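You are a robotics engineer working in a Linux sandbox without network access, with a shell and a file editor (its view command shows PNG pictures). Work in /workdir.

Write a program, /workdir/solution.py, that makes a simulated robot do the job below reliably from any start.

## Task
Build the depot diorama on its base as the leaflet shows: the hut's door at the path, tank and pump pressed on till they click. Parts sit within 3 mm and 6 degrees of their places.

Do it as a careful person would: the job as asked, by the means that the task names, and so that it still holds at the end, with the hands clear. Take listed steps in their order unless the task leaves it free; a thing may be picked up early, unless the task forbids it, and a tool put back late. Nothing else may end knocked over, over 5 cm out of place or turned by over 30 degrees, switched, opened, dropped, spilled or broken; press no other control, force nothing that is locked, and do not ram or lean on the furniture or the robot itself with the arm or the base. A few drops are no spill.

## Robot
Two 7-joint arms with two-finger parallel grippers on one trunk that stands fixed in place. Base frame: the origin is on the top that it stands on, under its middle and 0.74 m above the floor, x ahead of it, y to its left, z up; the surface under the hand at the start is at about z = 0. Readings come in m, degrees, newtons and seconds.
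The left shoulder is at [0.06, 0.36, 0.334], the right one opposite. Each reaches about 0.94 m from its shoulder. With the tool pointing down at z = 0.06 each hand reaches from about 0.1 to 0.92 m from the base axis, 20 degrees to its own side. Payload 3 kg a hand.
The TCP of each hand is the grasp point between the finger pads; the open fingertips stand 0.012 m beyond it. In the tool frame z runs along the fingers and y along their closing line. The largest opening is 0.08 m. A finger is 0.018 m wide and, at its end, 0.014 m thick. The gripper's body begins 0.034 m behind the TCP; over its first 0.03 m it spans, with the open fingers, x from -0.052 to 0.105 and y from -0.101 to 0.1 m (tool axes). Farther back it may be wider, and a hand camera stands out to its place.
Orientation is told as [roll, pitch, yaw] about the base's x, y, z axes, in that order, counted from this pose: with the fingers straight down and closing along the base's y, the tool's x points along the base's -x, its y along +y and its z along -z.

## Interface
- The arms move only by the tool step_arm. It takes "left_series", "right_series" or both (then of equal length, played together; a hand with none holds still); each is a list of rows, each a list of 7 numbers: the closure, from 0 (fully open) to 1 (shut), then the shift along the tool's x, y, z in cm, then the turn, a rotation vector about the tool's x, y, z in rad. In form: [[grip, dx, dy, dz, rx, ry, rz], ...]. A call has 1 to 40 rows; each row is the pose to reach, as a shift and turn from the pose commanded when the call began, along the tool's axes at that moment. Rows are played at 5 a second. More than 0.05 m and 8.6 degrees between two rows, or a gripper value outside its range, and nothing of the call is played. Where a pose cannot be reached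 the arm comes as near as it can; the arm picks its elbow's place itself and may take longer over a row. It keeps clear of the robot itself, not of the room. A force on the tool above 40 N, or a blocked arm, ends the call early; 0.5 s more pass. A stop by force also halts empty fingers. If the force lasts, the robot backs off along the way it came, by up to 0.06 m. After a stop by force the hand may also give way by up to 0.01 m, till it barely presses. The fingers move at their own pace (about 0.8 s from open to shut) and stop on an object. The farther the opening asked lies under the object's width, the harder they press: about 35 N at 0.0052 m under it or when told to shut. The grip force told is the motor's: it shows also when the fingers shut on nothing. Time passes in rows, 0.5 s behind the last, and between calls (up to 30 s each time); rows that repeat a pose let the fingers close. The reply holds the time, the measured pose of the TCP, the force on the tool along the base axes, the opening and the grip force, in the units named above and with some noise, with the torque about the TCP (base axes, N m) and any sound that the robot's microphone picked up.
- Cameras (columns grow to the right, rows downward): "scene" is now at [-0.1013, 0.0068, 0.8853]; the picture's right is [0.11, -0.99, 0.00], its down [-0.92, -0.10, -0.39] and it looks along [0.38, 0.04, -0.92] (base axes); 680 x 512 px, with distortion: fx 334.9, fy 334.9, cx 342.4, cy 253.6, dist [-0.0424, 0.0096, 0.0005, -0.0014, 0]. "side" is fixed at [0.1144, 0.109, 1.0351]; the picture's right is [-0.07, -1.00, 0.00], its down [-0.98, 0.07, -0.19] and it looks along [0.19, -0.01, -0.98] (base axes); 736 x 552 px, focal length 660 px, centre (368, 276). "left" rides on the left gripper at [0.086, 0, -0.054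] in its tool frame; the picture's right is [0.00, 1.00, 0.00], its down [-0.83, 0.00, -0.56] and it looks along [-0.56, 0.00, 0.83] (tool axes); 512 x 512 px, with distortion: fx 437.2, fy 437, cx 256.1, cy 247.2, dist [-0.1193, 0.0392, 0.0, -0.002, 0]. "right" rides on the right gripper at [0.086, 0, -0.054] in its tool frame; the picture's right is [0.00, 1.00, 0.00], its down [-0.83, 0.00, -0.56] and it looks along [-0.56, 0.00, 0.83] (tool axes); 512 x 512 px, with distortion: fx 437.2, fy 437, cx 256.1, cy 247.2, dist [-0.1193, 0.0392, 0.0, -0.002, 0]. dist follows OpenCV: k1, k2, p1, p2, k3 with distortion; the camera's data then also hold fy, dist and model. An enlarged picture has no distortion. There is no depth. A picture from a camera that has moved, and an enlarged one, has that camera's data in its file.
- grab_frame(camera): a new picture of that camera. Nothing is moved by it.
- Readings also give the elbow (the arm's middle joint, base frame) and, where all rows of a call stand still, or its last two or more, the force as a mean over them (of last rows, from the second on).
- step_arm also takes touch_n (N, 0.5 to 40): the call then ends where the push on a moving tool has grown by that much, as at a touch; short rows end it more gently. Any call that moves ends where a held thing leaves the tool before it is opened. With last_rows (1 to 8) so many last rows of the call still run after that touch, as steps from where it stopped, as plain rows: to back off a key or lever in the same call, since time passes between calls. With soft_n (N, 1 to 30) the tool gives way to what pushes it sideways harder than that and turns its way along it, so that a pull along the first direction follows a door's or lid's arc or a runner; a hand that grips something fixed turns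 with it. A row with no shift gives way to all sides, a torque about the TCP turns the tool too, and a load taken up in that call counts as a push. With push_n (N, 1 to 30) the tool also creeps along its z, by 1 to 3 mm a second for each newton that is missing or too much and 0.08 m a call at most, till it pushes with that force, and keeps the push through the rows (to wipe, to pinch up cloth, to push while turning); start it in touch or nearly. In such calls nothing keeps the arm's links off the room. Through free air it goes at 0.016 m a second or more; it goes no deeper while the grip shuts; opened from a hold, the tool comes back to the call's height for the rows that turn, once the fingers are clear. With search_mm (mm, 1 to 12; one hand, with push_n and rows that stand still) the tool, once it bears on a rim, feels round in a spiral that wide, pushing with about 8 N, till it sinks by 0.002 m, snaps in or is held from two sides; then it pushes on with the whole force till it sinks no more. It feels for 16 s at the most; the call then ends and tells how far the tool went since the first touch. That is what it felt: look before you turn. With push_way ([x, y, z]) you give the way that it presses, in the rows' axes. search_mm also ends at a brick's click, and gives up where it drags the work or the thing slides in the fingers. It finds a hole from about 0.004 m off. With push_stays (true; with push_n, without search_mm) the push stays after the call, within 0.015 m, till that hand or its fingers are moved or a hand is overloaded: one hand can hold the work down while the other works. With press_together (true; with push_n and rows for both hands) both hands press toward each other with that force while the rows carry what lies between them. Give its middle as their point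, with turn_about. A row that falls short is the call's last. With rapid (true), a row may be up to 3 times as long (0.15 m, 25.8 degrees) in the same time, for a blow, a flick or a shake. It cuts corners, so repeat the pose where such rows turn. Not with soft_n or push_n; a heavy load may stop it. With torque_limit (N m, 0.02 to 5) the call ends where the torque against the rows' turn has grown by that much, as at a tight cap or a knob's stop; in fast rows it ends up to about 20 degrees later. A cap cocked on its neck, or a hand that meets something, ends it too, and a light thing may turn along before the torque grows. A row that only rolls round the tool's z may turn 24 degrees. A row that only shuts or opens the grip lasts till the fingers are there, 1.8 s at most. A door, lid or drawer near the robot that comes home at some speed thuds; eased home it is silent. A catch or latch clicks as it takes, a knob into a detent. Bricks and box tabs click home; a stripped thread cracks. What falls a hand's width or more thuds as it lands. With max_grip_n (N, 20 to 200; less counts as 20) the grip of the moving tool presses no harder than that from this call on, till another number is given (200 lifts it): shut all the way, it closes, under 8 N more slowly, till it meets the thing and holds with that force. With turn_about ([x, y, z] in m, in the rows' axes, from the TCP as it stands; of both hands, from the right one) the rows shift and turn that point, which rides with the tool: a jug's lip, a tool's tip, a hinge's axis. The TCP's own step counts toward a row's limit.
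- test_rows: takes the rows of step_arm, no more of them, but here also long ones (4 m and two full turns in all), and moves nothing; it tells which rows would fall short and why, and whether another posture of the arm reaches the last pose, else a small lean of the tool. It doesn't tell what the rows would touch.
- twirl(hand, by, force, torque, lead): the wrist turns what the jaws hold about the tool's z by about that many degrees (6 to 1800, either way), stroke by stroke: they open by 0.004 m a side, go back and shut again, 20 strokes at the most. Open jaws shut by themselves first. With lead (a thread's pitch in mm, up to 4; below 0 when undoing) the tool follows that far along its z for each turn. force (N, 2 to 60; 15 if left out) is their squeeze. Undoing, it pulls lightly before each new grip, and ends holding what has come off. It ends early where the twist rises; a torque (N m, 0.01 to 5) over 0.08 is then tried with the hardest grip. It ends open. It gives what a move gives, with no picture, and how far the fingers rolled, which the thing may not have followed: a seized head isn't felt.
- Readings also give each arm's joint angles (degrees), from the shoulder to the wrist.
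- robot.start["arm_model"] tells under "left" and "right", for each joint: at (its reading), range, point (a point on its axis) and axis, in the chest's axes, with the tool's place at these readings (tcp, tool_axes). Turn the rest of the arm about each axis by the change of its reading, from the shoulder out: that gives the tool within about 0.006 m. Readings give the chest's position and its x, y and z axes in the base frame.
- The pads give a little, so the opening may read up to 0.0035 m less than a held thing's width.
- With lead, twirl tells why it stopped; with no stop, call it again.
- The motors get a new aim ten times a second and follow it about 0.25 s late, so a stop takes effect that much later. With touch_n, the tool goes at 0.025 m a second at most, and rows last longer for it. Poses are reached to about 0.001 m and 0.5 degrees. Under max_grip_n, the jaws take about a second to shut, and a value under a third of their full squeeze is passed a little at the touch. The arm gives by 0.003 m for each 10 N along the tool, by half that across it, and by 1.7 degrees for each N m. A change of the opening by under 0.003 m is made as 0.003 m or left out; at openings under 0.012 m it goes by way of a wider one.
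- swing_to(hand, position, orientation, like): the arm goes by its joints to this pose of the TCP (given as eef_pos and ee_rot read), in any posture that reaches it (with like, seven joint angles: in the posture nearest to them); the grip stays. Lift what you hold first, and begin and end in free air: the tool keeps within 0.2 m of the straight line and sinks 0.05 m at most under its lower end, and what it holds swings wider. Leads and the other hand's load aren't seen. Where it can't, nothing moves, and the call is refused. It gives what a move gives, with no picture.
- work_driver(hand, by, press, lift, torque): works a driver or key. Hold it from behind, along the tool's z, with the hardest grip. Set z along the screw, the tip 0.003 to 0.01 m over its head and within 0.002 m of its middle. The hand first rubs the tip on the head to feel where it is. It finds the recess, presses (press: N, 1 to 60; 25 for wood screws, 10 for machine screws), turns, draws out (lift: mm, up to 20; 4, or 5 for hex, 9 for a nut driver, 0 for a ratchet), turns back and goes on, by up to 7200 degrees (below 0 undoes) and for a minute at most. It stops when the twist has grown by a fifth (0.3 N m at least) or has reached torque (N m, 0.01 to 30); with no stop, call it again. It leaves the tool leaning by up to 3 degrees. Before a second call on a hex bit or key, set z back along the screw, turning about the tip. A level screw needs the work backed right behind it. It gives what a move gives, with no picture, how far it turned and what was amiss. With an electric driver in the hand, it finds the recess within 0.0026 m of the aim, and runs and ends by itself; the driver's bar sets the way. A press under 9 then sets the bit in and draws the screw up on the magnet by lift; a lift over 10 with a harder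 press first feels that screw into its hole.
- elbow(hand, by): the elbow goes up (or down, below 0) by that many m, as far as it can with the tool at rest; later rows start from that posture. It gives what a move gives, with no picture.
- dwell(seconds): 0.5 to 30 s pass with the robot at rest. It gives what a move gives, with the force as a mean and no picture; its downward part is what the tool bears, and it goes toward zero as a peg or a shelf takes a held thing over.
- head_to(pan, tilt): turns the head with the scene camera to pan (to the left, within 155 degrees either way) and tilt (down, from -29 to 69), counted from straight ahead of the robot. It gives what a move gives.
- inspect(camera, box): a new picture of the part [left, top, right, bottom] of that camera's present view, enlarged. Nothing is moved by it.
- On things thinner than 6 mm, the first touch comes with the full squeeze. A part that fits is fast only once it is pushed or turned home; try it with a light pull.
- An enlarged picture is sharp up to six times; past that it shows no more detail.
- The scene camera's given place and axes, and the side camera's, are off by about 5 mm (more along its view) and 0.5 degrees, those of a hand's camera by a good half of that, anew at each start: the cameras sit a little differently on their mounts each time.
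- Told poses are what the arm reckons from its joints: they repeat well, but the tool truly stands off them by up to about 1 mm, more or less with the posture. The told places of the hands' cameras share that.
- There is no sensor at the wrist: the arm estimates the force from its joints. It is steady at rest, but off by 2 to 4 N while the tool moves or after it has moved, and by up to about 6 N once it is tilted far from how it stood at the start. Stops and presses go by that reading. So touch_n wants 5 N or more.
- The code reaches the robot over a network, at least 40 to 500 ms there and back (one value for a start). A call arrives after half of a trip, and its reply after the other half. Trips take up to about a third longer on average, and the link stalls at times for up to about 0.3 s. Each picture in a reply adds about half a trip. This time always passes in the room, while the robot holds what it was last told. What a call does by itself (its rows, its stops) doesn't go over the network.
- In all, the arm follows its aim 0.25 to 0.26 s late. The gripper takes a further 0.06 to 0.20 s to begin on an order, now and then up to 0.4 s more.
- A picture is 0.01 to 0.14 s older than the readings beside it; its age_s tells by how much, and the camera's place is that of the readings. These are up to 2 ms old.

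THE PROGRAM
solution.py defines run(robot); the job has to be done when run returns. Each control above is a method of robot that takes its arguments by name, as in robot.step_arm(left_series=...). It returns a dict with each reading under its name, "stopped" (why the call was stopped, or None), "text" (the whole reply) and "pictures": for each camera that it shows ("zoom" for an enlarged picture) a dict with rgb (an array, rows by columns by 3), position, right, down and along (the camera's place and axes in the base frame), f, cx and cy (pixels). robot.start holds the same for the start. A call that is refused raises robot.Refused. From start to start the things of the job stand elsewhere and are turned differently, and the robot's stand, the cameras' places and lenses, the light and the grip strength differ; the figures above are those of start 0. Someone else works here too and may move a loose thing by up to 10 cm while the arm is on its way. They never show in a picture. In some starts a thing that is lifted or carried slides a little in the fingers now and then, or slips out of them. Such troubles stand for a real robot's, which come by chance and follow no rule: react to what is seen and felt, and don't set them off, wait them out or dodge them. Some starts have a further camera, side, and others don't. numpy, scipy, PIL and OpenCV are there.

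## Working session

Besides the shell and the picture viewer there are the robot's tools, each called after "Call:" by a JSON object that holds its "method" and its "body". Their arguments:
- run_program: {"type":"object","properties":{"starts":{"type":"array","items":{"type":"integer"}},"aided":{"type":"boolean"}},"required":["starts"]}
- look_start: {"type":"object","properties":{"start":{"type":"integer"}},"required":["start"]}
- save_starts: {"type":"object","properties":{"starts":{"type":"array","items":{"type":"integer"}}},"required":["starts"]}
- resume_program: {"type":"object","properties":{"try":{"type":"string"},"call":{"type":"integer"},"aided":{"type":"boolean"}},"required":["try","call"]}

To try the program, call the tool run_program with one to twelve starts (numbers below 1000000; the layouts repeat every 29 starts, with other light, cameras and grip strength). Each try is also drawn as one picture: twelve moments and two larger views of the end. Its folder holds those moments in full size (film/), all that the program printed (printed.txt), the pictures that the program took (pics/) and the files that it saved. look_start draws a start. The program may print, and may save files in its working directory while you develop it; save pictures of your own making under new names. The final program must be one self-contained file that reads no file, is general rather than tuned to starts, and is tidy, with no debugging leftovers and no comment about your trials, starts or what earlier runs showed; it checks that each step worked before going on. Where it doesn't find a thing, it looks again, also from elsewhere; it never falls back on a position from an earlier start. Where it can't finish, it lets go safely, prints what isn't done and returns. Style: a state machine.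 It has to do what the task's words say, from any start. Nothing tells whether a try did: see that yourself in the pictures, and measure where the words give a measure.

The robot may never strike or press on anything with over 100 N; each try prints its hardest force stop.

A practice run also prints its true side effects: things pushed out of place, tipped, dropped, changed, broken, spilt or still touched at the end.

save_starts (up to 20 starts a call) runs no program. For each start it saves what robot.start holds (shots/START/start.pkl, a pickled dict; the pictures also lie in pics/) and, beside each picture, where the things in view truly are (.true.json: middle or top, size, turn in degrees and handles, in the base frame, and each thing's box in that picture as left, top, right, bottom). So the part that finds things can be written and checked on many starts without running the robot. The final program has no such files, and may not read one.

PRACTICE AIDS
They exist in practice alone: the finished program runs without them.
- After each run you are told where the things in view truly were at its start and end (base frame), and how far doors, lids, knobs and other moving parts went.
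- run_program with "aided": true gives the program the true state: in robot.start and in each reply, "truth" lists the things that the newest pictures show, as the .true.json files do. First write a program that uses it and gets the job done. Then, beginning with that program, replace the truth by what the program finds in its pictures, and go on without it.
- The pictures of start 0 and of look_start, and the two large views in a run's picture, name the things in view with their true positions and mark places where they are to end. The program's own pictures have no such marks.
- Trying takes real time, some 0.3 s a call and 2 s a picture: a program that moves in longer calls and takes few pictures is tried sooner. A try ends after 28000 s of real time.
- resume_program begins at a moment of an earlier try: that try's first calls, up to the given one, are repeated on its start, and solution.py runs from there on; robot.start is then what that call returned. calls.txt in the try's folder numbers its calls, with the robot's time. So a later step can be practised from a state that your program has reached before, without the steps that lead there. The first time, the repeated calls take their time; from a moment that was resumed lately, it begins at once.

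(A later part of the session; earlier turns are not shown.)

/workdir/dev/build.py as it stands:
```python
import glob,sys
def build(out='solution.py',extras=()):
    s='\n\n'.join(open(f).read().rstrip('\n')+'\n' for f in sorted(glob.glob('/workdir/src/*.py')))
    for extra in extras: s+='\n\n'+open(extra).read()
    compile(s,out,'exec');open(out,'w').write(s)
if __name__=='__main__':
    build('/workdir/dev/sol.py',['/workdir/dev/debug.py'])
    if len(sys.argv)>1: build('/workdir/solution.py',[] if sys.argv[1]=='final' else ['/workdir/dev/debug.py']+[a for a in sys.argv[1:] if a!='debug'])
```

View /workdir/runs/029_start62/film.png

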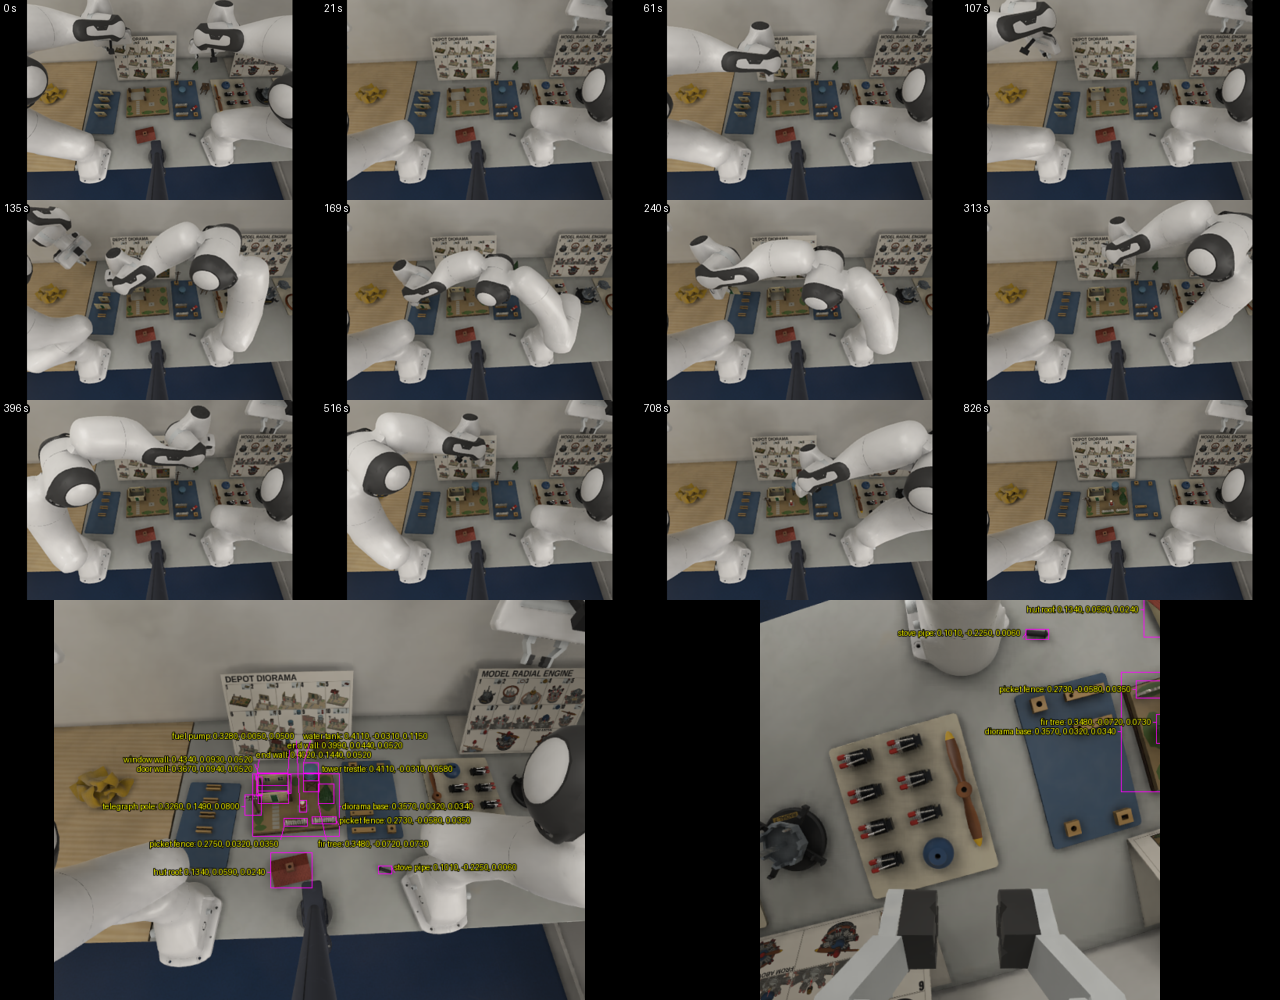

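```bash
cd /workdir/dev; python3 build.py debug; cat why.py; cat ../src/h_space.py
```

```text
from worlds import *
import collections
def why(pl,pose,goals):
    C=collections.Counter();G=pl.rough_grips(pose) if goals.purpose=="shift" else pl.grips(pose,goals)
    for least,cost,gp,grip,width in G:
        tool=pl.off_floor(gp@grip,width);tag=f'w{width*1000:.0f}z{apply(grip,.003*Z)[2]*1000:.0f}'
        if tool is None: C[tag,'floor']+=1;continue
        g=Grip(pl.part.solid,inverse(gp)@tool)
        if not g.possible: C[tag,'self']+=1;continue
        if abs(g.width-width)>1.3*MM: C[tag,'width']+=1;continue
        if not pl.hand_room(tool,g,LIFT): C[tag,'room']+=1;continue
        for h in pl.spaces:
            C[tag,h[0]+('arm' if not pl.stop(h,tool,g,LIFT) else 'leave' if not pl.best_leave(h,g,goals)[1] else 'OK')]+=1
    out={}
    for (t,r),n in C.items(): out.setdefault(t,[]).append(f'{r} {n}')
    print(goals.purpose,len(G),np.isfinite(goals.costs).sum(),'; '.join(t+': '+','.join(v) for t,v in out.items()))
def top(room,centre,R=.16,extra=()):
    im=np.full((400,400,3),255,np.uint8);P=Obstacles(room).points;P=P[np.argsort(P[:,2])]
    for t in room.floors: cv2.polylines(im,[((centre[1::-1]-apply(t.pose,t.solid.high*[[1,1,0],[1,-1,0],[-1,-1,0],[-1,1,0]])[:,1::-1])/R*200+200).astype(np.int32)],True,(0,0,0))
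    col=cv2.applyColorMap(np.clip(P[:,2]/.15*255,0,255).astype(np.uint8),cv2.COLORMAP_JET).reshape(-1,3)
    for p,c in zip(((centre[1::-1]-P[:,1::-1])/R*200+200).astype(int),col): cv2.circle(im,tuple(map(int,p)),1,tuple(map(int,c)),-1)
    for y in(.36,-.36): cv2.circle(im,tuple(map(int,(centre[1::-1]-(y,.06))/R*200+200)),int(.076/R*200),(0,0,0))
    return im
if __name__=='__main__':
    ims=[]
    for a in sys.argv[1:]:
        s,k=a.split(':');rig,room=world(int(s))
        for step in STEPS:
            part=[t for t in room.parts if t.kind==step.kind and not t.built][0]
            if step.kind==k or k==str(STEPS.index(step)): break
            part.put(room.named(step.support).pose@step.seat,MM);part.built=True
        pl=Planner(rig,room,part,step,[]);print(a,show(part.pose))
        for g in (pl.seats(),pl.offers('left' if part.centre[1]>.1 else 'right'),pl.rests()): why(pl,part.pose,g)
        ims.append(top(room,(part.centre+pl.seats().poses[0,:3,3])/2,.3) if k.isdigit() else top(room,part.centre))
    cv2.imwrite('/tmp/o.png',np.hstack(ims))
# --------------------------------------------------- free space and the ways

PARK = {hand: np.radians([out, -25, 0, -110, 0, 55, 0]) for hand, out in zip(HANDS, (20, -20))}
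AT_EASE = np.radians([0, 10, 0, -120, 0, 130, 0])
JOINT_EFFORT = np.array([1, 1, 0.8, 0.8, 0.5, 0.5, 0.3])
CRUISE_HEIGHT, LOW_TOLL = 0.17, 250  # a swing under this height pays this toll
CARRY_HEIGHT = 0.31  # a part is rather carried under this height, for it may fall
CRUISE_GAP, SWING_GAP = 0.022, 0.007  # the room that a swing wants on its way, and at its ends
BACK_OFF, LIFT = 0.06, 0.035  # how far a hand goes straight: empty along its fingers, laden upward
FINGER_BALLS = 4


class Obstacles:
    """Points on all that stands on the table, and on what may stand at the wall beside the kit."""

    def __init__(self, room, but=(), more=()):
        things = [t for t in room.things if t.local is not None and not t.held]
        centres = np.array([t.centre for t in things if t.kind not in FIXTURES] + [np.zeros(3)])
        to_kit = cKDTree(centres[:, :2])
        self.wall = room.wall()
        bank = lattice((-1.2, -0.225), (1.6, 0.01), 0.025).reshape(-1, 2)
        bank = apply(self.wall, np.c_[bank, np.minimum(1.9 * (bank[:, 1] + 0.235), 0.27)])
        bank = bank[to_kit.query(bank[:, :2])[0] > 0.2]
        heaps = room.heaps[to_kit.query(room.heaps[:, :2])[0] > 0.06]
        for thing in things:
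            if thing.kind in FIXTURES:
                bank, heaps = bank[~thing.covers(bank)], heaps[~thing.covers(heaps)]
        skins = np.vstack([apply(t.pose, t.solid.skin[(t.solid.skin[:, 2] > 0.011) | (t.kind not in FIXTURES)])
                           for t in things if t not in but] + [MAST.skin, room.stands, *more])
        self.points = np.vstack([skins, bank, heaps])
        self.tree = cKDTree(self.points, 32, compact_nodes=False, balanced_tree=False)

    def to_wall(self, points):
        """How far points are before the wall, allowing for its heading to be a little off."""
        local = apply(inverse(self.wall), points)
        return -local[..., 1] - 0.04 * np.abs(local[..., 0])

    def distance(self, points, within=0.12):
        nearest = self.tree.query(points, distance_upper_bound=max(within, MM))[0]
        return np.minimum.reduce([nearest, points[..., 2] - BOARD_TOP * MM, self.to_wall(points)])

    def near(self, point, radius):
        return self.points[cdist([point], self.points)[0] < radius]


def load_balls(opening, solid=None, pose=None):
    """Centres, in the tool's frame, of small balls that cover the fingers and what they hold."""
    centres = [(0, side * (opening / 2 + y), z) for side in (-1, 1) for y, z in ((0.007, 0.002), (0.018, -0.02))]
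    if solid is None:
        return np.array(centres)
    sparse = solid.skin[np.unique(np.round(solid.skin / 0.022), axis=0, return_index=True)[1]]
    return np.vstack([centres, apply(pose, sparse)])


class Space:
    """Where one arm can go, with the other in a given posture."""

    def __init__(self, rig, hand, obstacles, rival_posture):
        self.arm, self.obstacles, self.park = rig.arms[hand], obstacles, PARK[hand]
        rival = rig.arms[other(hand)]
        self.rival = rival.balls(rival.frames(rival_posture))[0]

    def gaps(self, postures, load=None):
        """For each posture, the arm's least gap and its lowest point. The hand counts only with a load."""
        frames = self.arm.frames(postures)
        balls = self.arm.balls(frames)
        counted = (BALL_LINK >= 2) & (~HAND_BALLS | (load is not None))
        centres, sizes, own = balls[:, counted], BALL_SIZE[counted], 1.5 * own_room(balls)
        if load is not None:
            held = np.einsum('nij,kj->nki', frames[:, -1, :3, :3], load) + frames[:, -1, None, :3, 3]
            centres, sizes = np.concatenate([centres, held], 1), np.r_[sizes, np.full(len(load), 0.011)]
            trunk = BALL_LINK <= 3
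            apart = np.linalg.norm(held[:, :, None] - balls[:, None, trunk], axis=-1) - BALL_SIZE[trunk]
            own = np.minimum(own, apart.min((1, 2)))
        to_rival = (cdist(centres.reshape(-1, 3), self.rival) - BALL_SIZE).min(1).reshape(len(centres), -1)
        room = np.minimum(self.obstacles.distance(centres), to_rival) - sizes
        return np.minimum(room.min(1), own), (centres[..., 2] - sizes).min(1)

    def postures(self, tool, load=None, least=0.012):
        """The postures that reach a pose with room to spare, and their costs; the easiest first."""
        postures = self.arm.solve(tool)
        if not len(postures):
            return postures, np.zeros(0)
        gaps = self.gaps(postures, load)[0]
        costs = (((postures - AT_EASE) ** 2) @ [0.05, 0.1, 0.3, 0.1, 0.2, 0.1, 0.02]
                 + 4 * np.maximum(0.3 - self.arm.spare(postures), 0) + 40 * np.maximum(0.04 - gaps, 0)
                 + 3 * np.maximum(postures[:, 3] + 0.9, 0))
        order = [i for i in np.argsort(costs) if gaps[i] > least]
        return postures[order], costs[order]

    def roomier(self, posture, load, skin):
        """A posture with room to swing, a straight way off a tight one. skin is that of the hand and what it holds."""
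        tool, best = self.arm.tool(posture), (-np.inf, posture)
        ways = np.vstack([Z, -tool[:3, 2], DICE.normal(lathe([(0.4, 1), (1, 0.8), (1, 0.1)], sides=8), 0.1)])
        for way in unit(ways) if self.gaps([posture], load)[0] < SWING_GAP else ():
            there, least = [posture], 8 * MM
            for far in np.arange(0.008, 0.16, 0.008):
                pose = shift(*way * far) @ tool
                there = self.arm.follow(there[0], [pose])
                if there is None or least - far / 30 < best[0]:
                    break
                least = min(least, self.obstacles.distance(apply(pose, skin), least).min(), *self.gaps(there)[0])
                if self.gaps(there, load)[0] > 2 * SWING_GAP and least - far / 30 > best[0]:
                    best = least - far / 30, there[0]
        return best[1]

    def ways_out(self, posture):
        """Postures on the way up from one, straight and slanting away from the arm's stand."""
        tool = self.arm.tool(posture)
        away, found = unit((tool[:3, 3] - self.arm.shoulder) * [1, 1, 0]), []
        for way in (Z, unit(Z + away), unit(Z - away / 2), unit(Z / 4 + away)):
            passed = [posture]
            for far in (0.05, 0.1, 0.16):
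                passed = self.arm.follow(passed[-1], [shift(*way * (far - less)) @ tool for less in (0.025, 0)])
                if passed is None:
                    break
                found.append(passed[-1])
        return found

    def toll(self, a, b, load, least):
        """What a swing costs beside its length: nothing if it is high and clear, infinity if it is barred.

        Near its two ends, it may be as tight as least allows.
        """
        postures = np.linspace(a, b, int(np.abs(b - a) @ JOINT_EFFORT / 0.07) + 3)
        rising = np.arange(len(postures)) * MM
        least = np.minimum(np.minimum(least[0] + rising, least[1] + rising[::-1]), CRUISE_GAP)
        if np.any(self.gaps(postures[2::5], load)[0] < least[2::5]):
            return np.inf
        gaps, lowest = self.gaps(postures, load)
        if np.any(gaps < least):
            return np.inf
        sideways = np.linalg.norm(np.diff(self.track(postures), axis=0), axis=1)
        low = LOW_TOLL * sideways @ np.maximum(CRUISE_HEIGHT - lowest[1:], 0)
        lofty = (len(load) > FINGER_BALLS) * np.maximum(self.arm.frames(postures)[:, -1, 2, 3] - CARRY_HEIGHT, 0).sum()
        # With the upper arm upright, the first and third joints share an axis and can't be steered apart.
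        rolled = np.abs(b - a)[[0, 2]].min() * np.maximum(1 - np.abs(postures[:, 1]) / 0.2, 0).mean()
        return low + lofty + 4 * rolled + 10 * np.maximum(1.5 * CRUISE_GAP - gaps, 0).sum()

    def track(self, postures):
        """Coordinates in which a step is as long as the hand's sideways sweep."""
        tools = self.arm.frames(postures)[:, -1]
        return np.c_[tools[:, :2, 3], 0.05 * tools[:, :2, 1]]

    def estimates(self, nodes, load):
        """The lengths of the swings between postures, and the tolls that their ends let expect."""
        track, low = self.track(nodes), CRUISE_HEIGHT - self.gaps(nodes, load)[1]
        shares = np.arange(0.05, 1, 0.1)
        under = np.mean([np.maximum(share * low + (1 - share) * low[:, None], 0) for share in shares], 0)
        return cdist(nodes * JOINT_EFFORT, nodes * JOINT_EFFORT) + 0.5, LOW_TOLL * cdist(track, track) * under

    def wriggle(self, posture, load):
        """Postures that lead from a tight one, by small steps, to more room."""
        found = [posture]
        for _ in range(8):
            steps = DICE.normal(0, 0.07, (60, 7)) / JOINT_EFFORT
            tries = np.clip(found[-1] + steps, self.arm.low + 0.05, self.arm.high - 0.05)
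            gaps, lowest = self.gaps(tries, load)
            halfway = self.gaps((tries + found[-1]) / 2, load)[0]
            room = np.minimum(gaps, 0.05) + np.minimum(halfway, 0.03) + 0.2 * np.minimum(lowest, CRUISE_HEIGHT)
            found.append(tries[room.argmax()])
        return found[1:]

    def route(self, start, goal, load, jitter=0.0):
        """Postures through which the arm can swing from start to goal, or None."""
        nodes = np.array([start, goal])
        tightest, vias = self.gaps(nodes, load)[0].min(), [self.park] + self.ways_out(start) + self.ways_out(goal)
        for end in (start, goal):
            place = self.arm.tool(end)[:3, 3] - self.arm.shoulder
            vias += [np.r_[np.arctan2(place[1], place[0]), np.radians(bend), end[6]]
                     for bend in ((-10, 0, -125, 0, 115), (-30, 0, -135, 0, 105))]
            vias += [end + np.radians([0, -lift, 0, stretch, 0, 0, 0])
                     for lift, stretch in ((12, 0), (25, 0), (8, 12), (15, 25))]
        tolls, vias = {}, DICE.normal(vias, jitter)
        for spread in (0.2, 0.3, 0.5, 0.7, 0.4):
            vias = np.clip(vias, self.arm.low + 0.05, self.arm.high - 0.05)
            nodes = np.vstack([nodes, vias[self.gaps(vias, load)[0] > min(CRUISE_GAP, tightest)]])
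            least = np.minimum(self.gaps(nodes, load)[0] - 3 * MM, CRUISE_GAP)
            lengths, expected = self.estimates(nodes, load)
            for _ in range(150):
                costs = lengths + 1.2 * expected + 0.3 + 0.002 * len(tolls) * lengths ** 2
                for (i, j), toll in tolls.items():
                    costs[i, j] = costs[j, i] = lengths[i, j] + toll
                before, path = dijkstra(costs, indices=1, return_predecessors=True)[1], [0]
                if before[0] < 0:
                    break
                while path[-1] != 1:
                    path.append(before[path[-1]])
                fresh = [(i, j) for i, j in map(sorted, zip(path, path[1:])) if (i, j) not in tolls]
                if not fresh:
                    return nodes[path]
                for i, j in fresh:
                    tolls[i, j] = self.toll(nodes[i], nodes[j], load, least[[i, j]])
            vias = np.vstack([self.wriggle(start, load), self.wriggle(goal, load),
                              DICE.choice(nodes, (30, 2)).mean(1) + DICE.normal(0, spread, (30, 7))])
        return None

    def legs(self, a, b, longest=1.0):
        """A swing cut into legs on which the tool keeps near a straight line."""
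        middle = (a + b) / 2
        places = self.arm.frames([a, middle, b])[:, -1, :3, 3]
        bulge = np.linalg.norm(places[1] - places[::2].mean(0))
        if bulge < 0.04 and (np.abs(b - a) * np.maximum(JOINT_EFFORT, 0.45)).max() < longest:
            return [b]
        return self.legs(a, middle, longest) + self.legs(middle, b, longest)
```

Call:
{"method": "run_program", "body": {"starts": [62,64]}}

```text
start 62: the program ran to its end; ended at 755 s after 493 calls; force stops 0; side effects: none; picture: runs/030_start62/film.png
truly, at the start (base frame, m): diorama base middle [0.357, 0.032, 0.034], turned -92.0 degrees; door wall middle [0.343, 0.321, 0.036], turned -98.0 degrees; window wall middle [0.446, 0.307, 0.036], turned -98.0 degrees; end wall middle [0.292, 0.328, 0.036], turned -98.0 degrees; end wall middle [0.395, 0.314, 0.036], turned -98.0 degrees; hut roof middle [0.134, 0.059, 0.024], turned 97.0 degrees; stove pipe middle [0.101, -0.225, 0.006], turned -30.0 degrees; tower trestle middle [0.391, -0.364, 0.048], turned 80.0 degrees; telegraph pole middle [0.478, -0.186, 0.078], turned -94.0 degrees; fir tree middle [0.574, -0.339, 0.063], turned -179.0 degrees; picket fence middle [0.234, -0.181, 0.033], turned -94.0 degrees; picket fence middle [0.294, -0.186, 0.033], turned -94.0 degrees; water tank middle [0.408, -0.213, 0.029], turned -66.0 degrees; fuel pump middle [0.269, -0.266, 0.017], turned 122.0 degrees; diorama leaflet middle [0.638, 0.016, 0.133], turned -94.0 degrees; yard parts board middle [0.353, -0.228, 0.012], turned -94.0 degrees
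truly, at the end (base frame, m): diorama base middle [0.357, 0.032, 0.034], turned -92.0 degrees; door wall middle [0.367, 0.094, 0.052], turned -92.0 degrees; window wall middle [0.435, 0.091, 0.052], turned 88.0 degrees; end wall middle [0.402, 0.142, 0.052], turned -2.0 degrees; end wall middle [0.4, 0.042, 0.052], turned -1.0 degrees; hut roof middle [0.402, 0.092, 0.097], turned -92.0 degrees; stove pipe middle [0.402, 0.092, 0.128], turned -17.0 degrees; tower trestle middle [0.412, -0.032, 0.058], turned 178.0 degrees; telegraph pole middle [0.327, 0.148, 0.08], turned -92.0 degrees; fir tree middle [0.348, -0.072, 0.073], turned -127.0 degrees; picket fence middle [0.276, 0.032, 0.035], turned -91.0 degrees; picket fence middle [0.273, -0.058, 0.035], turned -91.0 degrees; water tank middle [0.412, -0.032, 0.115], turned 174.0 degrees; fuel pump middle [0.329, 0.004, 0.05], turned 75.0 degrees
Could not see the part and the base from near by: the roof is not where it was seen.
Could not go to the part and check that it is still there: there is no clear way for the left arm.
The diorama is built.

start 64: the program ran to its end; ended at 1167 s after 583 calls; force stops 0; side effects: none; picture: runs/030_start64/film.png
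truly, at the start (base frame, m): diorama base middle [0.365, 0.435, 0.034], turned -96.0 degrees; door wall middle [0.426, 0.68, 0.036], turned -94.0 degrees; window wall middle [0.53, 0.672, 0.036], turned -94.0 degrees; end wall middle [0.374, 0.684, 0.036], turned -94.0 degrees; end wall middle [0.478, 0.676, 0.036], turned -94.0 degrees; hut roof middle [0.162, 0.657, 0.024], turned 175.0 degrees; stove pipe middle [0.096, 0.171, 0.006], turned 81.0 degrees; tower trestle middle [0.33, 0.019, 0.048], turned -35.0 degrees; telegraph pole middle [0.496, 0.201, 0.078], turned -95.0 degrees; fir tree middle [0.447, 0.003, 0.063], turned -7.0 degrees; picket fence middle [0.252, 0.207, 0.033], turned -95.0 degrees; picket fence middle [0.312, 0.202, 0.033], turned -95.0 degrees; water tank middle [0.442, 0.188, 0.029], turned 71.0 degrees; fuel pump middle [0.28, 0.164, 0.017], turned -90.0 degrees; nose case middle [0.436, -0.155, 0.024], turned -95.0 degrees; hut parts board middle [0.404, 0.682, 0.011], turned -94.0 degrees
truly, at the end (base frame, m): diorama base middle [0.364, 0.433, 0.034], turned -96.0 degrees; door wall middle [0.379, 0.494, 0.052], turned -96.0 degrees; window wall middle [0.446, 0.487, 0.052], turned 84.0 degrees; end wall middle [0.418, 0.541, 0.052], turned -6.0 degrees; end wall middle [0.408, 0.441, 0.052], turned -6.0 degrees; hut roof middle [0.413, 0.49, 0.097], turned 84.0 degrees; stove pipe middle [0.413, 0.49, 0.128], turned -21.0 degrees; tower trestle middle [0.414, 0.366, 0.058], turned 174.0 degrees; telegraph pole middle [0.343, 0.552, 0.08], turned 84.0 degrees; fir tree middle [0.348, 0.331, 0.073], turned -4.0 degrees; picket fence middle [0.283, 0.44, 0.035], turned -97.0 degrees; picket fence middle [0.273, 0.351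, 0.035], turned -96.0 degrees; water tank middle [0.414, 0.366, 0.115], turned 177.0 degrees; fuel pump middle [0.334, 0.408, 0.05], turned 16.0 degrees
Could not go to the part and check that it is still there: the end wall has been moved.
Could not bring it to its goal: there is no clear way for the right arm.
Could not bring it to its goal: there is no clear way for the right arm.
Could not bring it to its goal: there is no clear way for the right arm.
Could not bring it to its goal: there is no clear way for the right arm.
The diorama is built.
```

```bash
cd /workdir; grep -n "roof" runs/030_start62/log.txt | head -40; head -c 1500 runs/029_start62/calls.txt; cat runs/029_start62/pics/012_left.json | head -c 900
```

```text
29:    fit#22 fitted roof q=0.43 n=128 d=[2.1  7.94 3.81] [-0.26  0.1   0.04]
30:    fit#23 fitted roof q=0.22 n=84 d=[-21.67  -6.06  16.44] [-2.63 -1.01 -2.17]
31:    fit#24 fitted roof q=0.42 n=127 d=[-0.75  9.35  3.68] [-0.4   0.23  4.59]
32:    fit#25 fitted roof q=0.20 n=69 d=[-19.85  -6.35  18.29] [ 3.68  1.87 -0.7 ]
33:    fit#26 fitted roof q=0.32 n=145 d=[ 4.65 -5.23  2.08] [ 0.6  -0.43 -3.75]
34:    fit#27 fitted roof q=0.67 n=88 d=[-1.38 -4.83 -5.25] [-0.14 -0.52  2.21]
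35:    fit#28 fitted roof q=0.30 n=71 d=[-15.66  -7.51  18.9 ] [0.92 3.2  2.74]
36:    fit#29 fitted roof q=0.61 n=83 d=[-0.11 11.76 -5.61] [-0.16 -0.49 10.74]
37:    fit#30 fitted roof q=0.19 n=70 d=[-18.27  -1.31  17.35] [-0.33 -2.09  9.74]
513:!! Could not see the part and the base from near by: the roof is not where it was seen.
514:[52] RECOVER roof call=142 t=232 cpu=40
515:[53] LOCATE roof call=142 t=232 cpu=40
519:    fit#1 fitted roof q=0.13 n=268 d=[ 0.17 -3.2  -0.37] [ 0.12 -0.49  4.9 ]
520:    fit#2 fitted roof q=0.02 n=137 d=[-0.38  0.44  0.06] [0.   0.1  1.79]
521:    fit#3 fitted roof q=0.31 n=278 d=[ 2.18 -2.29 -0.01] [ 0.09  0.15 -3.95]
522:    fit#4 fitted roof q=0.02 n=214 d=[  8.99 -21.91  18.44] [-0.13  0.62 -3.53]
523:    fit#5 fitted roof q=0.25 n=250 d=[-3.27 -3.82  0.01] [-0.03 -0.09  6.09]
524:    fit#6 fitted roof q=0.15 n=183 d=[ 10.93 -27.27  17.79] [-2.93 -1.84  3.49]
525:    fit#7 fitted roof q=0.05 n=301 d=[ 1.74  2.05 -0.01] [-0.06  0.2   1.89]
526:    fit#8 fitted roof q=0.03 n=177 d=[1.46 1.55 0.3 ] [ 0.02 -0.13  1.55]
539:    fit#15 fitted roof q=0.98 n=57 d=[-0.47 -1.43  2.65] [ 0.19 -0.5   2.38]
546:    fit#17 fitted roof q=0.94 n=262 d=[ 6.05 -3.94  0.51] [ 0.11  0.04 -0.21]
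547:[54] PLAN roof call=155 t=252 cpu=47
549:[55] REACH roof call=155 t=252 cpu=47
553:    fit#0 fitted roof q=0.91 n=258 d=[2.01 0.37 0.  ] [ 0.04 -0.19 -0.06]
554:[56] GRASP roof call=158 t=257 cpu=47
560:    fit#0 fit_held roof q=0.88 n=209 d=[ 0.54  0.11 -0.13] [ 0.03 -0.02  0.14]
561:[57] CARRY roof call=163 t=264 cpu=47
568:[58] EYE roof call=168 t=275 cpu=47
570:    fit#0 fit_held roof q=0.84 n=221 d=[-0.12 -0.01  0.03] [ 0.   -0.07  0.05]
571:    fit#1 fit_held roof q=0.83 n=221 d=[-0.1   0.01  0.09] [-0.01 -0.08  0.  ]
572:    fit#2 fit_held roof q=0.83 n=221 d=[-0.07  0.02  6.07] [-0.01 -0.07  0.  ]
573:    fit#3 fit_held roof q=0.84 n=221 d=[-6.06  0.17  0.06] [-0.   -0.07  0.  ]
574:    fit#4 fit_held roof q=0.83 n=221 d=[ 5.85 -0.16  0.13] [-0.01 -0.12  0.  ]
575:    fit#5 fit_held roof q=0.83 n=221 d=[-3.45  0.1   1.95] [ 0.21  7.9  -0.03]
576:    fit#6 fit_held roof q=0.83 n=220 d=[ 3.27 -0.08  1.74] [-0.22 -8.04  0.02]
578:[59] AIM roof call=169 t=275 cpu=48
581:    fit#0 fit_held roof q=0.87 n=221 d=[-0.05  0.    0.06] [ 0.   -0.06 -0.  ]
582:    fit#1 fit_held roof q=0.87 n=221 d=[-0.06 -0.    0.06] [ 0.01 -0.06  0.  ]
583:    fit#2 fit_held roof q=0.87 n=221 d=[-0.03  0.02  6.04] [ 0.01 -0.04  0.  ]
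1 1.1 s swing_to
2 2.6 s swing_to
3 4.1 s swing_to
4 6.6 s swing_to
5 6.7 s grab_frame
6 15.7 s inspect
7 18.7 s inspect
8 19.4 s inspect
9 19.9 s inspect
10 20.2 s grab_frame
11 20.8 s grab_frame
12 24.4 s swing_to
13 25.9 s swing_to
14 26.0 s grab_frame
15 33.3 s swing_to
16 35.9 s swing_to
17 36.0 s grab_frame
18 38.1 s step_arm
19 41.8 s swing_to
20 45.4 s swing_to
21 46.4 s swing_to
22 46.5 s grab_frame
23 48.1 s step_arm
24 50.4 s step_arm
25 52.0 s step_arm
26 54.2 s step_arm
27 54.3 s grab_frame
28 55.9 s swing_to
29 58.5 s swing_to
30 61.0 s swing_to
31 62.2 s swing_to
32 62.2 s grab_frame
33 64.6 s step_arm
34 64.7 s grab_frame
35 64.8 s inspect
36 66.8 s step_arm
37 68.0 s step_arm
38 69.1 s step_arm
39 70.7 s step_arm
40 93.5 s step_arm
41 94.2 s step_arm
42 95.4 s step_arm
43 97.0 s step_arm
44 97.8 s step_arm
45 99.8 s step_arm
46 102.0 s step_arm
47 102.0 s grab_frame
48 103.8 s step_arm
49 104.9 s swing_to
50 106.7 s swing_to
51 108.5 s swing_to
52 110.0 s swing_to
53 111.3 s swing_to
54 112.8 s swing_to
55 114.2 s swing_to
56 115.3 s swing_to
57 115.4 s grab_frame
58 117.0 s step_arm
59 119.4 s step_arm
60 120.9 s step_arm
61 123.1 s step_arm
62 123.1 s grab_frame
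63 124.4 s swing_to
64 128.0 s swing_to
65 129.1 s swing_to
66 129.2 s grab_frame
67 129.4 s grab_frame
68 132.4 s swing_to
69 134.8 s swing_to
70 134.9 s inspect
71 138.2 s swing_to
72 140.6 s swing_to
73 141.4 s swing_to
74 141.5 s grab_frame
75 143.8 s step_arm
76 145.0 s step_arm
77 145.0 s grab{"position": [0.2876, 0.4436, 0.6364], "right": [-0.3404, 0.9403, 0.0056], "down": [0.9376, 0.339, 0.0774], "along": [0.071, 0.0316, -0.997], "f": 437.2, "cx": 256.1, "cy": 247.2, "fy": 437.0, "dist": [-0.1193, 0.0392, 0.0, -0.002, 0], "model": "radial", "age_s": 0.046}
```

```bash
cd /workdir; cat src/l_build.py
```

```text
# --------------------------------------------------------- the state machine

class State(enum.Enum):
    SURVEY = 'find the base, the boards and the parts'
    ARRANGE = 'see whether every seat on the base will have room for a hand'
    SLIDE = 'slide the base a little to make that room'
    CHOOSE = 'take up the next step of the leaflet'
    LOCATE = 'see the part and the base from near by'
    PLAN = 'choose the hand and the grip'
    REACH = 'go to the part and check that it is still there'
    GRASP = 'grip it and lift it'
    NUDGE = 'drag it out of a tight place with the fingertips'
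    CARRY = 'bring it to its goal'
    EYE = 'see whether it still sits in the fingers as it was gripped'
    WITNESS = 'see from the side how it sits in the fingers'
    OFFER = 'hold it out to the other hand'
    REST = 'put it down'
    AIM = 'line it up with its seat'
    INSERT = 'ease it in and push it home'
    VERIFY = 'see that it is in before letting go'
    RELEASE = 'let go and back off'
    CHECK = 'see that it sits in its place'
    PRESS = 'press it home with the fingertips'
    INSPECT = 'see that no later step has knocked a part out'
    RECOVER = 'get clear after a trouble'
    FINISH = 'clear the hands away and report'


PATIENCE = 8  # the sum of troubles at which a try at a step is given up
DELAYS = (0, 1.5, 3.5, len(STEPS))  # by how many steps a step is put off when it has been given up so often
HOVER = 2.5 * MM  # how far over its seat's rim a part is lined up
SLENDER = ('pipe', 'tree', 'pole')  # parts that can swivel in the fingers unseen by that hand's camera


class Builder:
    """Each state is the method of its name; it returns the next state, or raises Trouble.

    A step goes CHOOSE, LOCATE, PLAN, REACH, GRASP, CARRY, EYE, AIM, INSERT, RELEASE, CHECK. A part that has to be
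    gripped anew goes from EYE to OFFER or REST, and on from PLAN. Any trouble leads to RECOVER.
    """

    def __init__(self, robot):
        self.rig = Rig(robot)
        self.room = Room(self.rig.arms)
        self.crew = Crew(self.rig, self.room)
        self.built, self.troubles, self.rounds = {}, 0, collections.Counter()
        self.step = self.wanted = self.part = self.move = self.offered = None
        self.base_at_first = self.way_out = self.on_support = self.home = None
        self.barred, self.inspected, self.presses = [], set(), 0
        self.felt_home = self.doubted = self.witnessed = False
        self.state = State.SURVEY

    def run(self):
        while self.state is not None:
            self.state = self.advance()

    def advance(self):
        """Runs the present state and tells the next one."""
        try:
            return getattr(self, self.state.name.lower())()
        except (Trouble, ArithmeticError, LookupError, ValueError, cv2.error) as trouble:
            print(f'Could not {self.state.value}: {trouble}.')
            self.troubles += getattr(trouble, 'gravity', 3)
        if self.state is State.FINISH:
            return None
        return State.RECOVER if self.troubles < 2 * PATIENCE else State.FINISH

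    @property
    def hand(self):
        return self.move.hand

    @property
    def tool(self):
        return self.rig.tool(self.hand)

    @property
    def in_hand(self):
        """The held part's pose in the tool's frame."""
        return self.crew.loads[self.hand][1]

    @property
    def support(self):
        return self.room.named(self.step.support)

    @property
    def up(self):
        return self.room.base.pose[:3, 2]

    def planner(self, caution=None):
        caution = caution or CAUTIONS[self.troubles >= 3]
        return Planner(self.rig, self.room, self.part, self.step, self.barred, self.offered, caution=caution)

    def survey(self):
        for view in list(self.crew.overview()):
            self.room.note_clutter(view)
        for thing in self.room.things:
            if thing.kind != 'leaflet' and not thing.seen:
                any(thing.seen for _ in self.crew.comb(thing))
        return State.ARRANGE

    def arrange(self):
        base = self.part = self.room.base
        self.crew.sharpen(base)
        self.base_at_first = base.pose if self.base_at_first is None else self.base_at_first
        pose = handier_base(self.rig, self.room, self.base_at_first)
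        if pose is None:
            return State.CHOOSE
        self.move = self.planner().best_move(base.pose, Goals('seat', LIFT, [(0, pose)]), MOST_COST)
        return State.REACH if self.move else State.CHOOSE

    def slide(self):
        tool, base = self.tool, self.room.base
        way = [pose @ inverse(self.in_hand) for pose in walk(self.room, self.move.goal)]
        way = [shift(z=tool[2, 3] - pose[2, 3]) @ pose for pose in way]
        stopped = self.rig.glide(self.hand, way, pace=0.004, touch_n=30)
        base.put(self.tool @ self.in_hand, 8 * MM)
        self.way_out, self.troubles = None, self.troubles + 2
        self.crew.let_go(self.hand, self.move.leave.opening)
        if stopped:
            raise Trouble('the base met something')
        return State.ARRANGE if self.troubles < PATIENCE else State.CHOOSE

    def choose(self):
        left = [step for step in STEPS if step not in self.built]
        ready = [step for step in left if self.rounds[step] < len(DELAYS)
                 and not any(s.kind in step.needs for s in left) and not any(step.kind in s.needs for s in self.built)]
        self.step = min(ready, key=lambda step: STEPS.index(step) + DELAYS[self.rounds[step]], default=None)
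        self.part, self.barred, self.troubles = None, [], 0
        if self.step is None:
            return State.INSPECT
        self.rounds[self.step] += 1
        self.wanted = self.room.loose(self.step.kind)
        return State.LOCATE

    def locate(self):
        self.part = self.wanted
        self.crew.sharpen(self.room.base)
        self.crew.sharpen(self.part)
        return State.PLAN

    def plan(self):
        planner = self.planner()
        move = planner.plan()
        if move is None and self.offered is None:
            self.part, move = planner.clearing() or (self.part, None)
            if move is None and self.part.pose[2, 2] < 0.98:
                move = planner.shifting() or planner.dragging()
        if move is None:
            self.part.blur = max(self.part.blur, 1.1 * SHARP)
            raise Trouble(f'no grip on the {self.part.kind} has room', gravity=3)
        self.move = move
        return State.NUDGE if move.purpose == 'drag' else State.REACH

    def nudge(self):
        rig, hand, take, part = self.rig, self.hand, self.move.take, self.part
        self.barred.append((hand, take.tool))
        rig.set_jaws(hand, 0)
        self.crew.travel(hand, take.empty)
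        rig.glide(hand, [take.tool @ shift(z=-BACK_OFF), shift(z=0.012) @ take.tool], pace=0.005, touch_n=7)
        rig.glide(hand, [shift(z=-8 * MM) @ take.tool], pace=0.0015, touch_n=5)
        if gap(self.tool, take.tool)[0] < 0.01:
            pressed = shift(z=-5 * GIVE) @ self.tool
            dragged = self.move.leave.tool @ inverse(take.tool) @ pressed
            rig.glide(hand, [pressed, pressed, dragged], pace=0.004, touch_n=14)
        part.put(shift(*(self.tool - take.tool)[:2, 3]) @ part.pose, 8 * MM)
        rig.glide(hand, [shift(z=5 * MM) @ self.tool, shift(z=5 * MM) @ self.tool @ shift(z=-BACK_OFF)], pace=0.008)
        self.crew.scan(hand)
        self.troubles += 1
        return State.LOCATE if self.troubles < PATIENCE else State.CHOOSE

    def reach(self):
        part, take, planned = self.part, self.move.take, self.part.pose
        self.barred.append((self.hand, take.tool))
        self.rig.set_jaws(self.hand, take.opening)
        self.crew.travel(self.hand, take.empty)
        if self.offered is None:
            self.crew.scan(self.hand)
        else:
            view = self.rig.view(self.hand, closely=True)
            view.screens += self.rig.hand_bodies(self.offered.hand)
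            fit = fit_pose(part.solid, planned, [view], self.room.bodies(part), 4 * MM, leeway(1, 1, 2, 2),
                           slack=SLACK[part.kind])
            part.put(fit.pose if fit.quality > 0.5 else planned, MM)
        if not part.found:
            raise Trouble(f'the {part.kind} is gone from its place')
        point = apply(inverse(planned) @ take.tool, 3 * MM * Z)
        change = offset_from(part.pose, planned, point)
        if np.linalg.norm(change[:3]) > 8 * MM or np.linalg.norm(change[3:]) > 0.2:
            raise Trouble(f'the {part.kind} has been moved')
        planner, grip = self.planner(CAUTIONS[-1]), self.move.grip
        take.tool = planner.off_floor(nudged(take.tool, change * [1, 1, 1, 0, 0, 1], 3 * MM * Z), grip.width)[0]
        if planner.hand_room(take.tool, grip, LIFT) is None:
            raise Trouble(f'there is no room at the {part.kind}')
        return State.GRASP

    def grasp(self):
        rig, hand, part, goal = self.rig, self.hand, self.part, self.move.take.tool
        self.way_out = goal @ shift(z=-BACK_OFF)
        rig.glide(hand, [self.way_out, goal @ shift(z=-0.7 * BACK_OFF)], pace=0.012)
        stopped = rig.glide(hand, [goal], pace=0.005, touch_n=7)
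        if gap(self.tool, goal)[0] > 2.5 * MM:
            raise Trouble(f'the fingers did not get round the {part.kind}: {stopped}')
        rig.set_jaws(hand, self.move.grip.width + 3 * MM, 0)
        amiss = abs(rig.opening(hand) + 0.5 * MM - self.move.grip.width) > 3 * MM
        if not self.crew.holds(hand) or (amiss and self.move.purpose != 'shift'):
            part.seen = part.known = part.held or self.crew.holds(hand)
            rig.set_jaws(hand, self.move.take.opening)
            raise Trouble(f'the fingers did not close on the {part.kind}')
        miss = inverse(self.tool) @ goal
        self.crew.loads[hand] = part.solid, shift(y=-miss[1, 3]) @ miss @ inverse(self.move.grip.pose)
        if part is self.room.base:
            return State.SLIDE
        self.doubted = self.move.purpose == 'seat' and (part.held or part.pose[2, 2] < 0.98)
        part.held, self.witnessed = True, False
        if self.offered is not None:
            giver, opening, self.offered, self.way_out = self.offered.hand, self.offered.leave.opening, None, None
            self.crew.let_go(giver, opening)
            self.crew.park(giver)
        else:
            self.way_out = shift(z=LIFT) @ self.tool
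            if rig.glide(hand, [self.way_out], pace=0.005, touch_n=25):
                raise Trouble(f'the {part.kind} did not come up')
        return State.CARRY if self.measure_held([rig.view(hand)]).quality > 0.45 else State.WITNESS

    def fit_held(self, views, slip=None):
        """Fits the held part in views: near its known pose in the fingers, or loosely after a slip from that."""
        part, tool = self.part, self.tool
        wobble = 0.4 if self.witnessed or part.kind in WALLS + ('roof', 'trestle', 'fence') else 4
        slip, slide, swivel = (np.eye(4), 0.15 if self.witnessed else 0.5, wobble) if slip is None else (slip, 4, 6)
        start = tool @ slip @ self.in_hand
        prior = held_leeway(tool, apply(start, part.solid.centre), (slide, 0.3, slide), (wobble, swivel, wobble))
        reach = (2 + 2 * slide) * MM
        fit = fit_pose(part.solid, start, views, self.room.bodies(part), reach, prior, slack=SLACK[part.kind])
        between_pads = sides(apply(inverse(tool) @ fit.pose, part.solid.skin), 2 * MM, 2 * MM).sum()
        return fit if between_pads > self.rig.opening(self.hand) - 3 * MM else Fit(start)

    def note_held(self, pose):
        """Takes a pose for the held part's own, provided that the fingers still hold it."""
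        if not self.crew.holds(self.hand):
            raise Trouble(f'the {self.part.kind} has slipped out')
        self.crew.loads[self.hand] = self.part.solid, inverse(self.tool) @ pose
        self.part.put(pose, MM)

    def measure_held(self, views):
        fit = self.fit_held(views)
        self.doubted |= gap(fit.pose, self.tool @ self.in_hand)[0] > 1.2 * MM
        self.note_held(fit.pose)
        return fit

    def has_slid(self, views):
        """Measures the held part by its own hand's camera, and tells whether it seems to have slid."""
        fit = self.measure_held(views)
        slides = SLIDES[:1] if fit.quality > 0.88 else SLIDES
        return fit.quality < 0.55 or any(self.fit_held(views, slip).beats(fit, 0.5) for slip in slides)

    def carry(self):
        self.way_out, before = None, self.tool
        self.crew.sharpen(self.room.base)
        move = self.planner().delivery(self.move, Grip(self.part.solid, inverse(self.in_hand)))
        if move is None:
            raise Trouble(f'the {self.part.kind} sits badly in the fingers', gravity=3)
        self.move, self.on_support = move, inverse(self.support.pose) @ move.goal
        self.crew.travel(self.hand, move.leave.posture if move.purpose == 'offer' else move.leave.laden)
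        self.witnessed &= gap(before, self.tool)[0] < 0.08
        return State.EYE

    def eye(self):
        views, purpose = [self.rig.view(self.hand)], self.move.purpose
        self.doubted |= self.has_slid(views) or (purpose == 'seat' and self.part.kind in SLENDER)
        if self.doubted and not self.witnessed:
            return State.WITNESS
        if purpose == 'seat':
            self.sight(views, 4 * MM)
        return {'seat': State.AIM, 'offer': State.OFFER}.get(purpose, State.REST)

    def study_held(self):
        """Measures the held part from two sides, however it may have slid, and tells how well it shows."""
        views = [self.rig.view(self.hand)] + self.crew.side_views(self.hand, self.part)
        best = kept = self.fit_held(views)
        for slips, enough in ((SLIDES, 0.9), (SWIVELS, 0.62)):
            for fit in (self.fit_held(views, slip) for slip in slips if best.quality < enough):
                best = fit if fit.beats(kept, 0.3) and fit.quality > max(best.quality, 0.4) else best
        self.note_held(best.pose)
        if not FOLDS[self.part.kind]:
            fit = self.fit_held(views, self.in_hand @ upended(self.part.solid) @ inverse(self.in_hand))
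            best = fit if fit.beats(best, 0.3) and fit.quality > 0.6 else best
            self.note_held(best.pose)
        if best is not kept:
            self.note_held(self.fit_held(views, np.eye(4)).pose)
        return best.quality

    def witness(self):
        self.way_out, self.troubles = None, self.troubles + 0.25
        self.study_held()
        self.doubted, self.witnessed = False, True
        return State.CARRY

    def offer(self):
        self.move.leave.tool, self.move.leave.posture = self.tool, self.rig.posture(self.hand)
        self.offered = self.move
        return State.PLAN

    def rest(self):
        self.way_out, goal = self.tool, self.move.goal @ inverse(self.in_hand)
        self.rig.glide(self.hand, [shift(z=8 * MM) @ goal], pace=0.005, touch_n=6)
        self.rig.glide(self.hand, [shift(z=-MM) @ goal], pace=0.0015, touch_n=5)
        self.part.put(self.tool @ self.in_hand, 5 * MM)
        self.part.held, self.way_out = False, None
        self.crew.let_go(self.hand, self.move.leave.opening)
        self.crew.scan(self.hand)
        self.troubles += 1
        return State.LOCATE if self.troubles < PATIENCE else State.CHOOSE

    def sight(self, views, reach):
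        """Measures the support in views from the present posture, and notes the tool's pose that seats the part."""
        self.room.follow(self.support, views, reach)
        if not self.support.found:
            raise Trouble('the base is not where it was')
        self.home = self.support.pose @ self.on_support @ inverse(self.in_hand)

    def aim(self):
        rig, hand, solid, self.way_out = self.rig, self.hand, self.part.solid, self.tool
        rim = self.step.depth - self.step.misfit(self.on_support)[1]
        self.crew.ease(hand, shift(*self.up * (rim + 8 * MM)) @ self.home, self.up, 0.6 * MM)
        foot = padded(apply(self.tool @ self.in_hand, solid.outer[solid.outer[:, 2] < 3 * MM]), 0.015)
        views = [rig.view(hand)] + ([rig.view(hand, foot)] if rig.zoom_box(hand, foot) else [])
        if self.has_slid(views) and not self.witnessed:
            raise Trouble(f'the {self.part.kind} may have slid in the fingers')
        self.sight(views, 1.5 * MM)
        self.crew.ease(hand, shift(*self.up * (rim + HOVER)) @ self.home, self.up)
        return State.INSERT

    def shortfall(self):
        """How far the tool is above the pose that seats the part."""
        return (self.tool[:3, 3] - self.home[:3, 3]) @ self.up

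    def insert(self):
        rig, hand, step, up, rim = self.rig, self.hand, self.step, self.up, self.shortfall() - HOVER
        entered, fully = max(rim - 5 * MM, 0.45 * rim), step.misfit(self.on_support)[1] < MM
        self.way_out, clicks = shift(*up * LIFT) @ self.tool, rig.clicks
        rig.glide(hand, [shift(*up * -min(9 * MM, self.shortfall())) @ self.tool], pace=0.0015, touch_n=6)
        if self.shortfall() > entered and self.crew.holds(hand):
            rig.push(hand, -up, 12, search_mm=2 if self.troubles < 1.5 else 4)
        if self.shortfall() > entered and rig.clicks == clicks:
            raise Trouble(f'the {step.kind} does not go in')
        rig.glide(hand, [shift(*up * -max(self.shortfall() + 4 * MM * fully, 0)) @ self.tool], pace=0.003, touch_n=10)
        if fully:
            rig.push(hand, -up, 30 if step.clicks else 12)
        self.felt_home = rig.clicks > clicks if step.clicks else fully and abs(self.shortfall()) < 1.5 * MM
        return State.RELEASE if self.felt_home else State.VERIFY

    def verify(self):
        step = self.step
        if self.study_held() < 0.55 and self.troubles < 3:
            raise Trouble(f'the {step.kind} does not show in its seat')
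        aside, above, askew = step.misfit(inverse(self.support.pose) @ self.part.pose)
        allowed = step.depth if step.clicks else max(step.misfit(self.on_support)[1] + 3.5 * MM, step.depth - 0.015)
        if aside > 4 * MM or above > allowed or askew > 8:
            raise Trouble(f'the {step.kind} is not in its seat')
        return State.RELEASE

    def release(self):
        self.part.put(self.tool @ self.in_hand, 2 * MM, self.support)
        self.part.held, self.way_out, self.presses = False, None, 0
        self.crew.let_go(self.hand, self.move.leave.opening)
        return State.CHECK

    def check(self):
        part, step = self.part, self.step
        part.built = True
        fit = self.room.seated(part, step, [self.rig.view(self.hand)])
        if fit.quality < 0.55 or not self.felt_home:
            fit = self.room.seated(part, step, [self.crew.look_at(part, 0.22)])
        aside, above, askew = step.misfit(inverse(self.support.pose) @ fit.pose)
        there = fit.quality > 0.45 and aside < 3 * MM and askew < 6
        if self.felt_home if step.clicks else there and above < (3 * MM if self.felt_home else 1.2 * MM):
            self.built[step] = part
            return State.CHOOSE
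        if there and self.presses < 2:
            return State.PRESS
        part.put(fit.pose, 2 * SHARP, self.room.base)
        part.built, part.seen = False, fit.quality > 0.45
        raise Trouble(f'the {part.kind} does not sit right')

    def press(self):
        self.presses += 1
        move = self.planner().pressing()
        if move is None:
            raise Trouble(f'no hand gets on top of the {self.part.kind}')
        rig, self.move, clicks = self.rig, move, self.rig.clicks
        self.crew.travel(self.hand, move.leave.empty)
        rig.set_jaws(self.hand, 0)
        fit = self.room.seated(self.part, self.step, [rig.view(self.hand)])
        top = self.part.solid.high[2] * Z
        goal = shift(*apply(fit.pose, top) - apply(move.leave.tool, TIP_LENGTH * Z)) @ move.leave.tool
        self.way_out = shift(z=LIFT) @ goal
        self.crew.ease(self.hand, shift(z=6 * MM) @ goal, Z, 0.6 * MM)
        rig.glide(self.hand, [shift(z=-self.step.depth) @ goal], pace=0.002, touch_n=7)
        rig.push(self.hand, -Z, 30 if self.step.clicks else 12, seconds=2)
        proud = apply(inverse(self.support.pose @ self.step.seat) @ self.tool, TIP_LENGTH * Z)[2] - top[2]
        self.felt_home = rig.clicks > clicks or proud < 1.2 * MM
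        rig.glide(self.hand, [self.way_out, goal @ shift(z=-BACK_OFF)], pace=0.008)
        self.way_out = None
        return State.CHECK

    def inspect(self):
        exposed = [step for step in self.built if not step.clicks and step.kind not in WALLS]
        unseen = [step for step in exposed if step not in self.inspected]
        self.inspected.update(unseen)
        view = self.crew.look(self.room.base.centre + 0.03 * Z, 0.42) if unseen else None
        for step in unseen:
            part = self.built[step]
            if self.room.seated(part, step, [view]).quality > 0.55:
                continue
            fit = self.room.seated(part, step, [self.crew.look_at(part, 0.25)])
            if fit.quality < 0.4 and fit.points > 40:
                part.built = part.seen = False
                del self.built[step]
        return State.CHOOSE if unseen else State.FINISH

    def recover(self):
        part, way_out, self.way_out = self.part, self.way_out, None
        for hand in HANDS:
            if self.crew.loads[hand] and not self.crew.holds(hand):
                self.room.lose(part, self.rig.tool(hand) @ self.crew.loads[hand][1])
                self.crew.loads[hand], self.offered = (), None
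        if way_out is not None:
            self.rig.glide(self.hand, [frame(self.tool[:3, :3], way_out[:3, 3])], pace=0.005, touch_n=25)
        if self.offered is not None:
            self.crew.park(other(self.offered.hand))
            self.move, self.offered = self.offered, None
        if part is None:
            return State.CHOOSE
        if part.held and self.troubles < PATIENCE + 3:
            self.move.purpose = self.move.purpose if self.troubles < PATIENCE else None
            self.barred.append((self.hand, self.move.leave.tool))
            self.doubted, self.witnessed = True, False
            return State.CARRY
        if part.held:
            self.room.lose(part, self.tool @ self.in_hand)
            self.crew.set_down(self.hand)
        if self.troubles >= PATIENCE:
            part.built = False
            return State.CHOOSE
        return State.ARRANGE if part is self.room.base else State.CHECK if part.built else State.LOCATE

    def finish(self):
        for hand in sorted(HANDS, key=lambda h: not self.crew.loads[h]):
            try:
                self.crew.set_down(hand)
                self.crew.park(hand)
            except Trouble as trouble:
                print(f'Could not clear the {hand} hand away: {trouble}.')
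        left = [step.kind for step in STEPS if step not in self.built]
        print(f'Not done: {", ".join(left)}.' if left else 'The diorama is built.')


def run(robot):
    Builder(robot).run()
```

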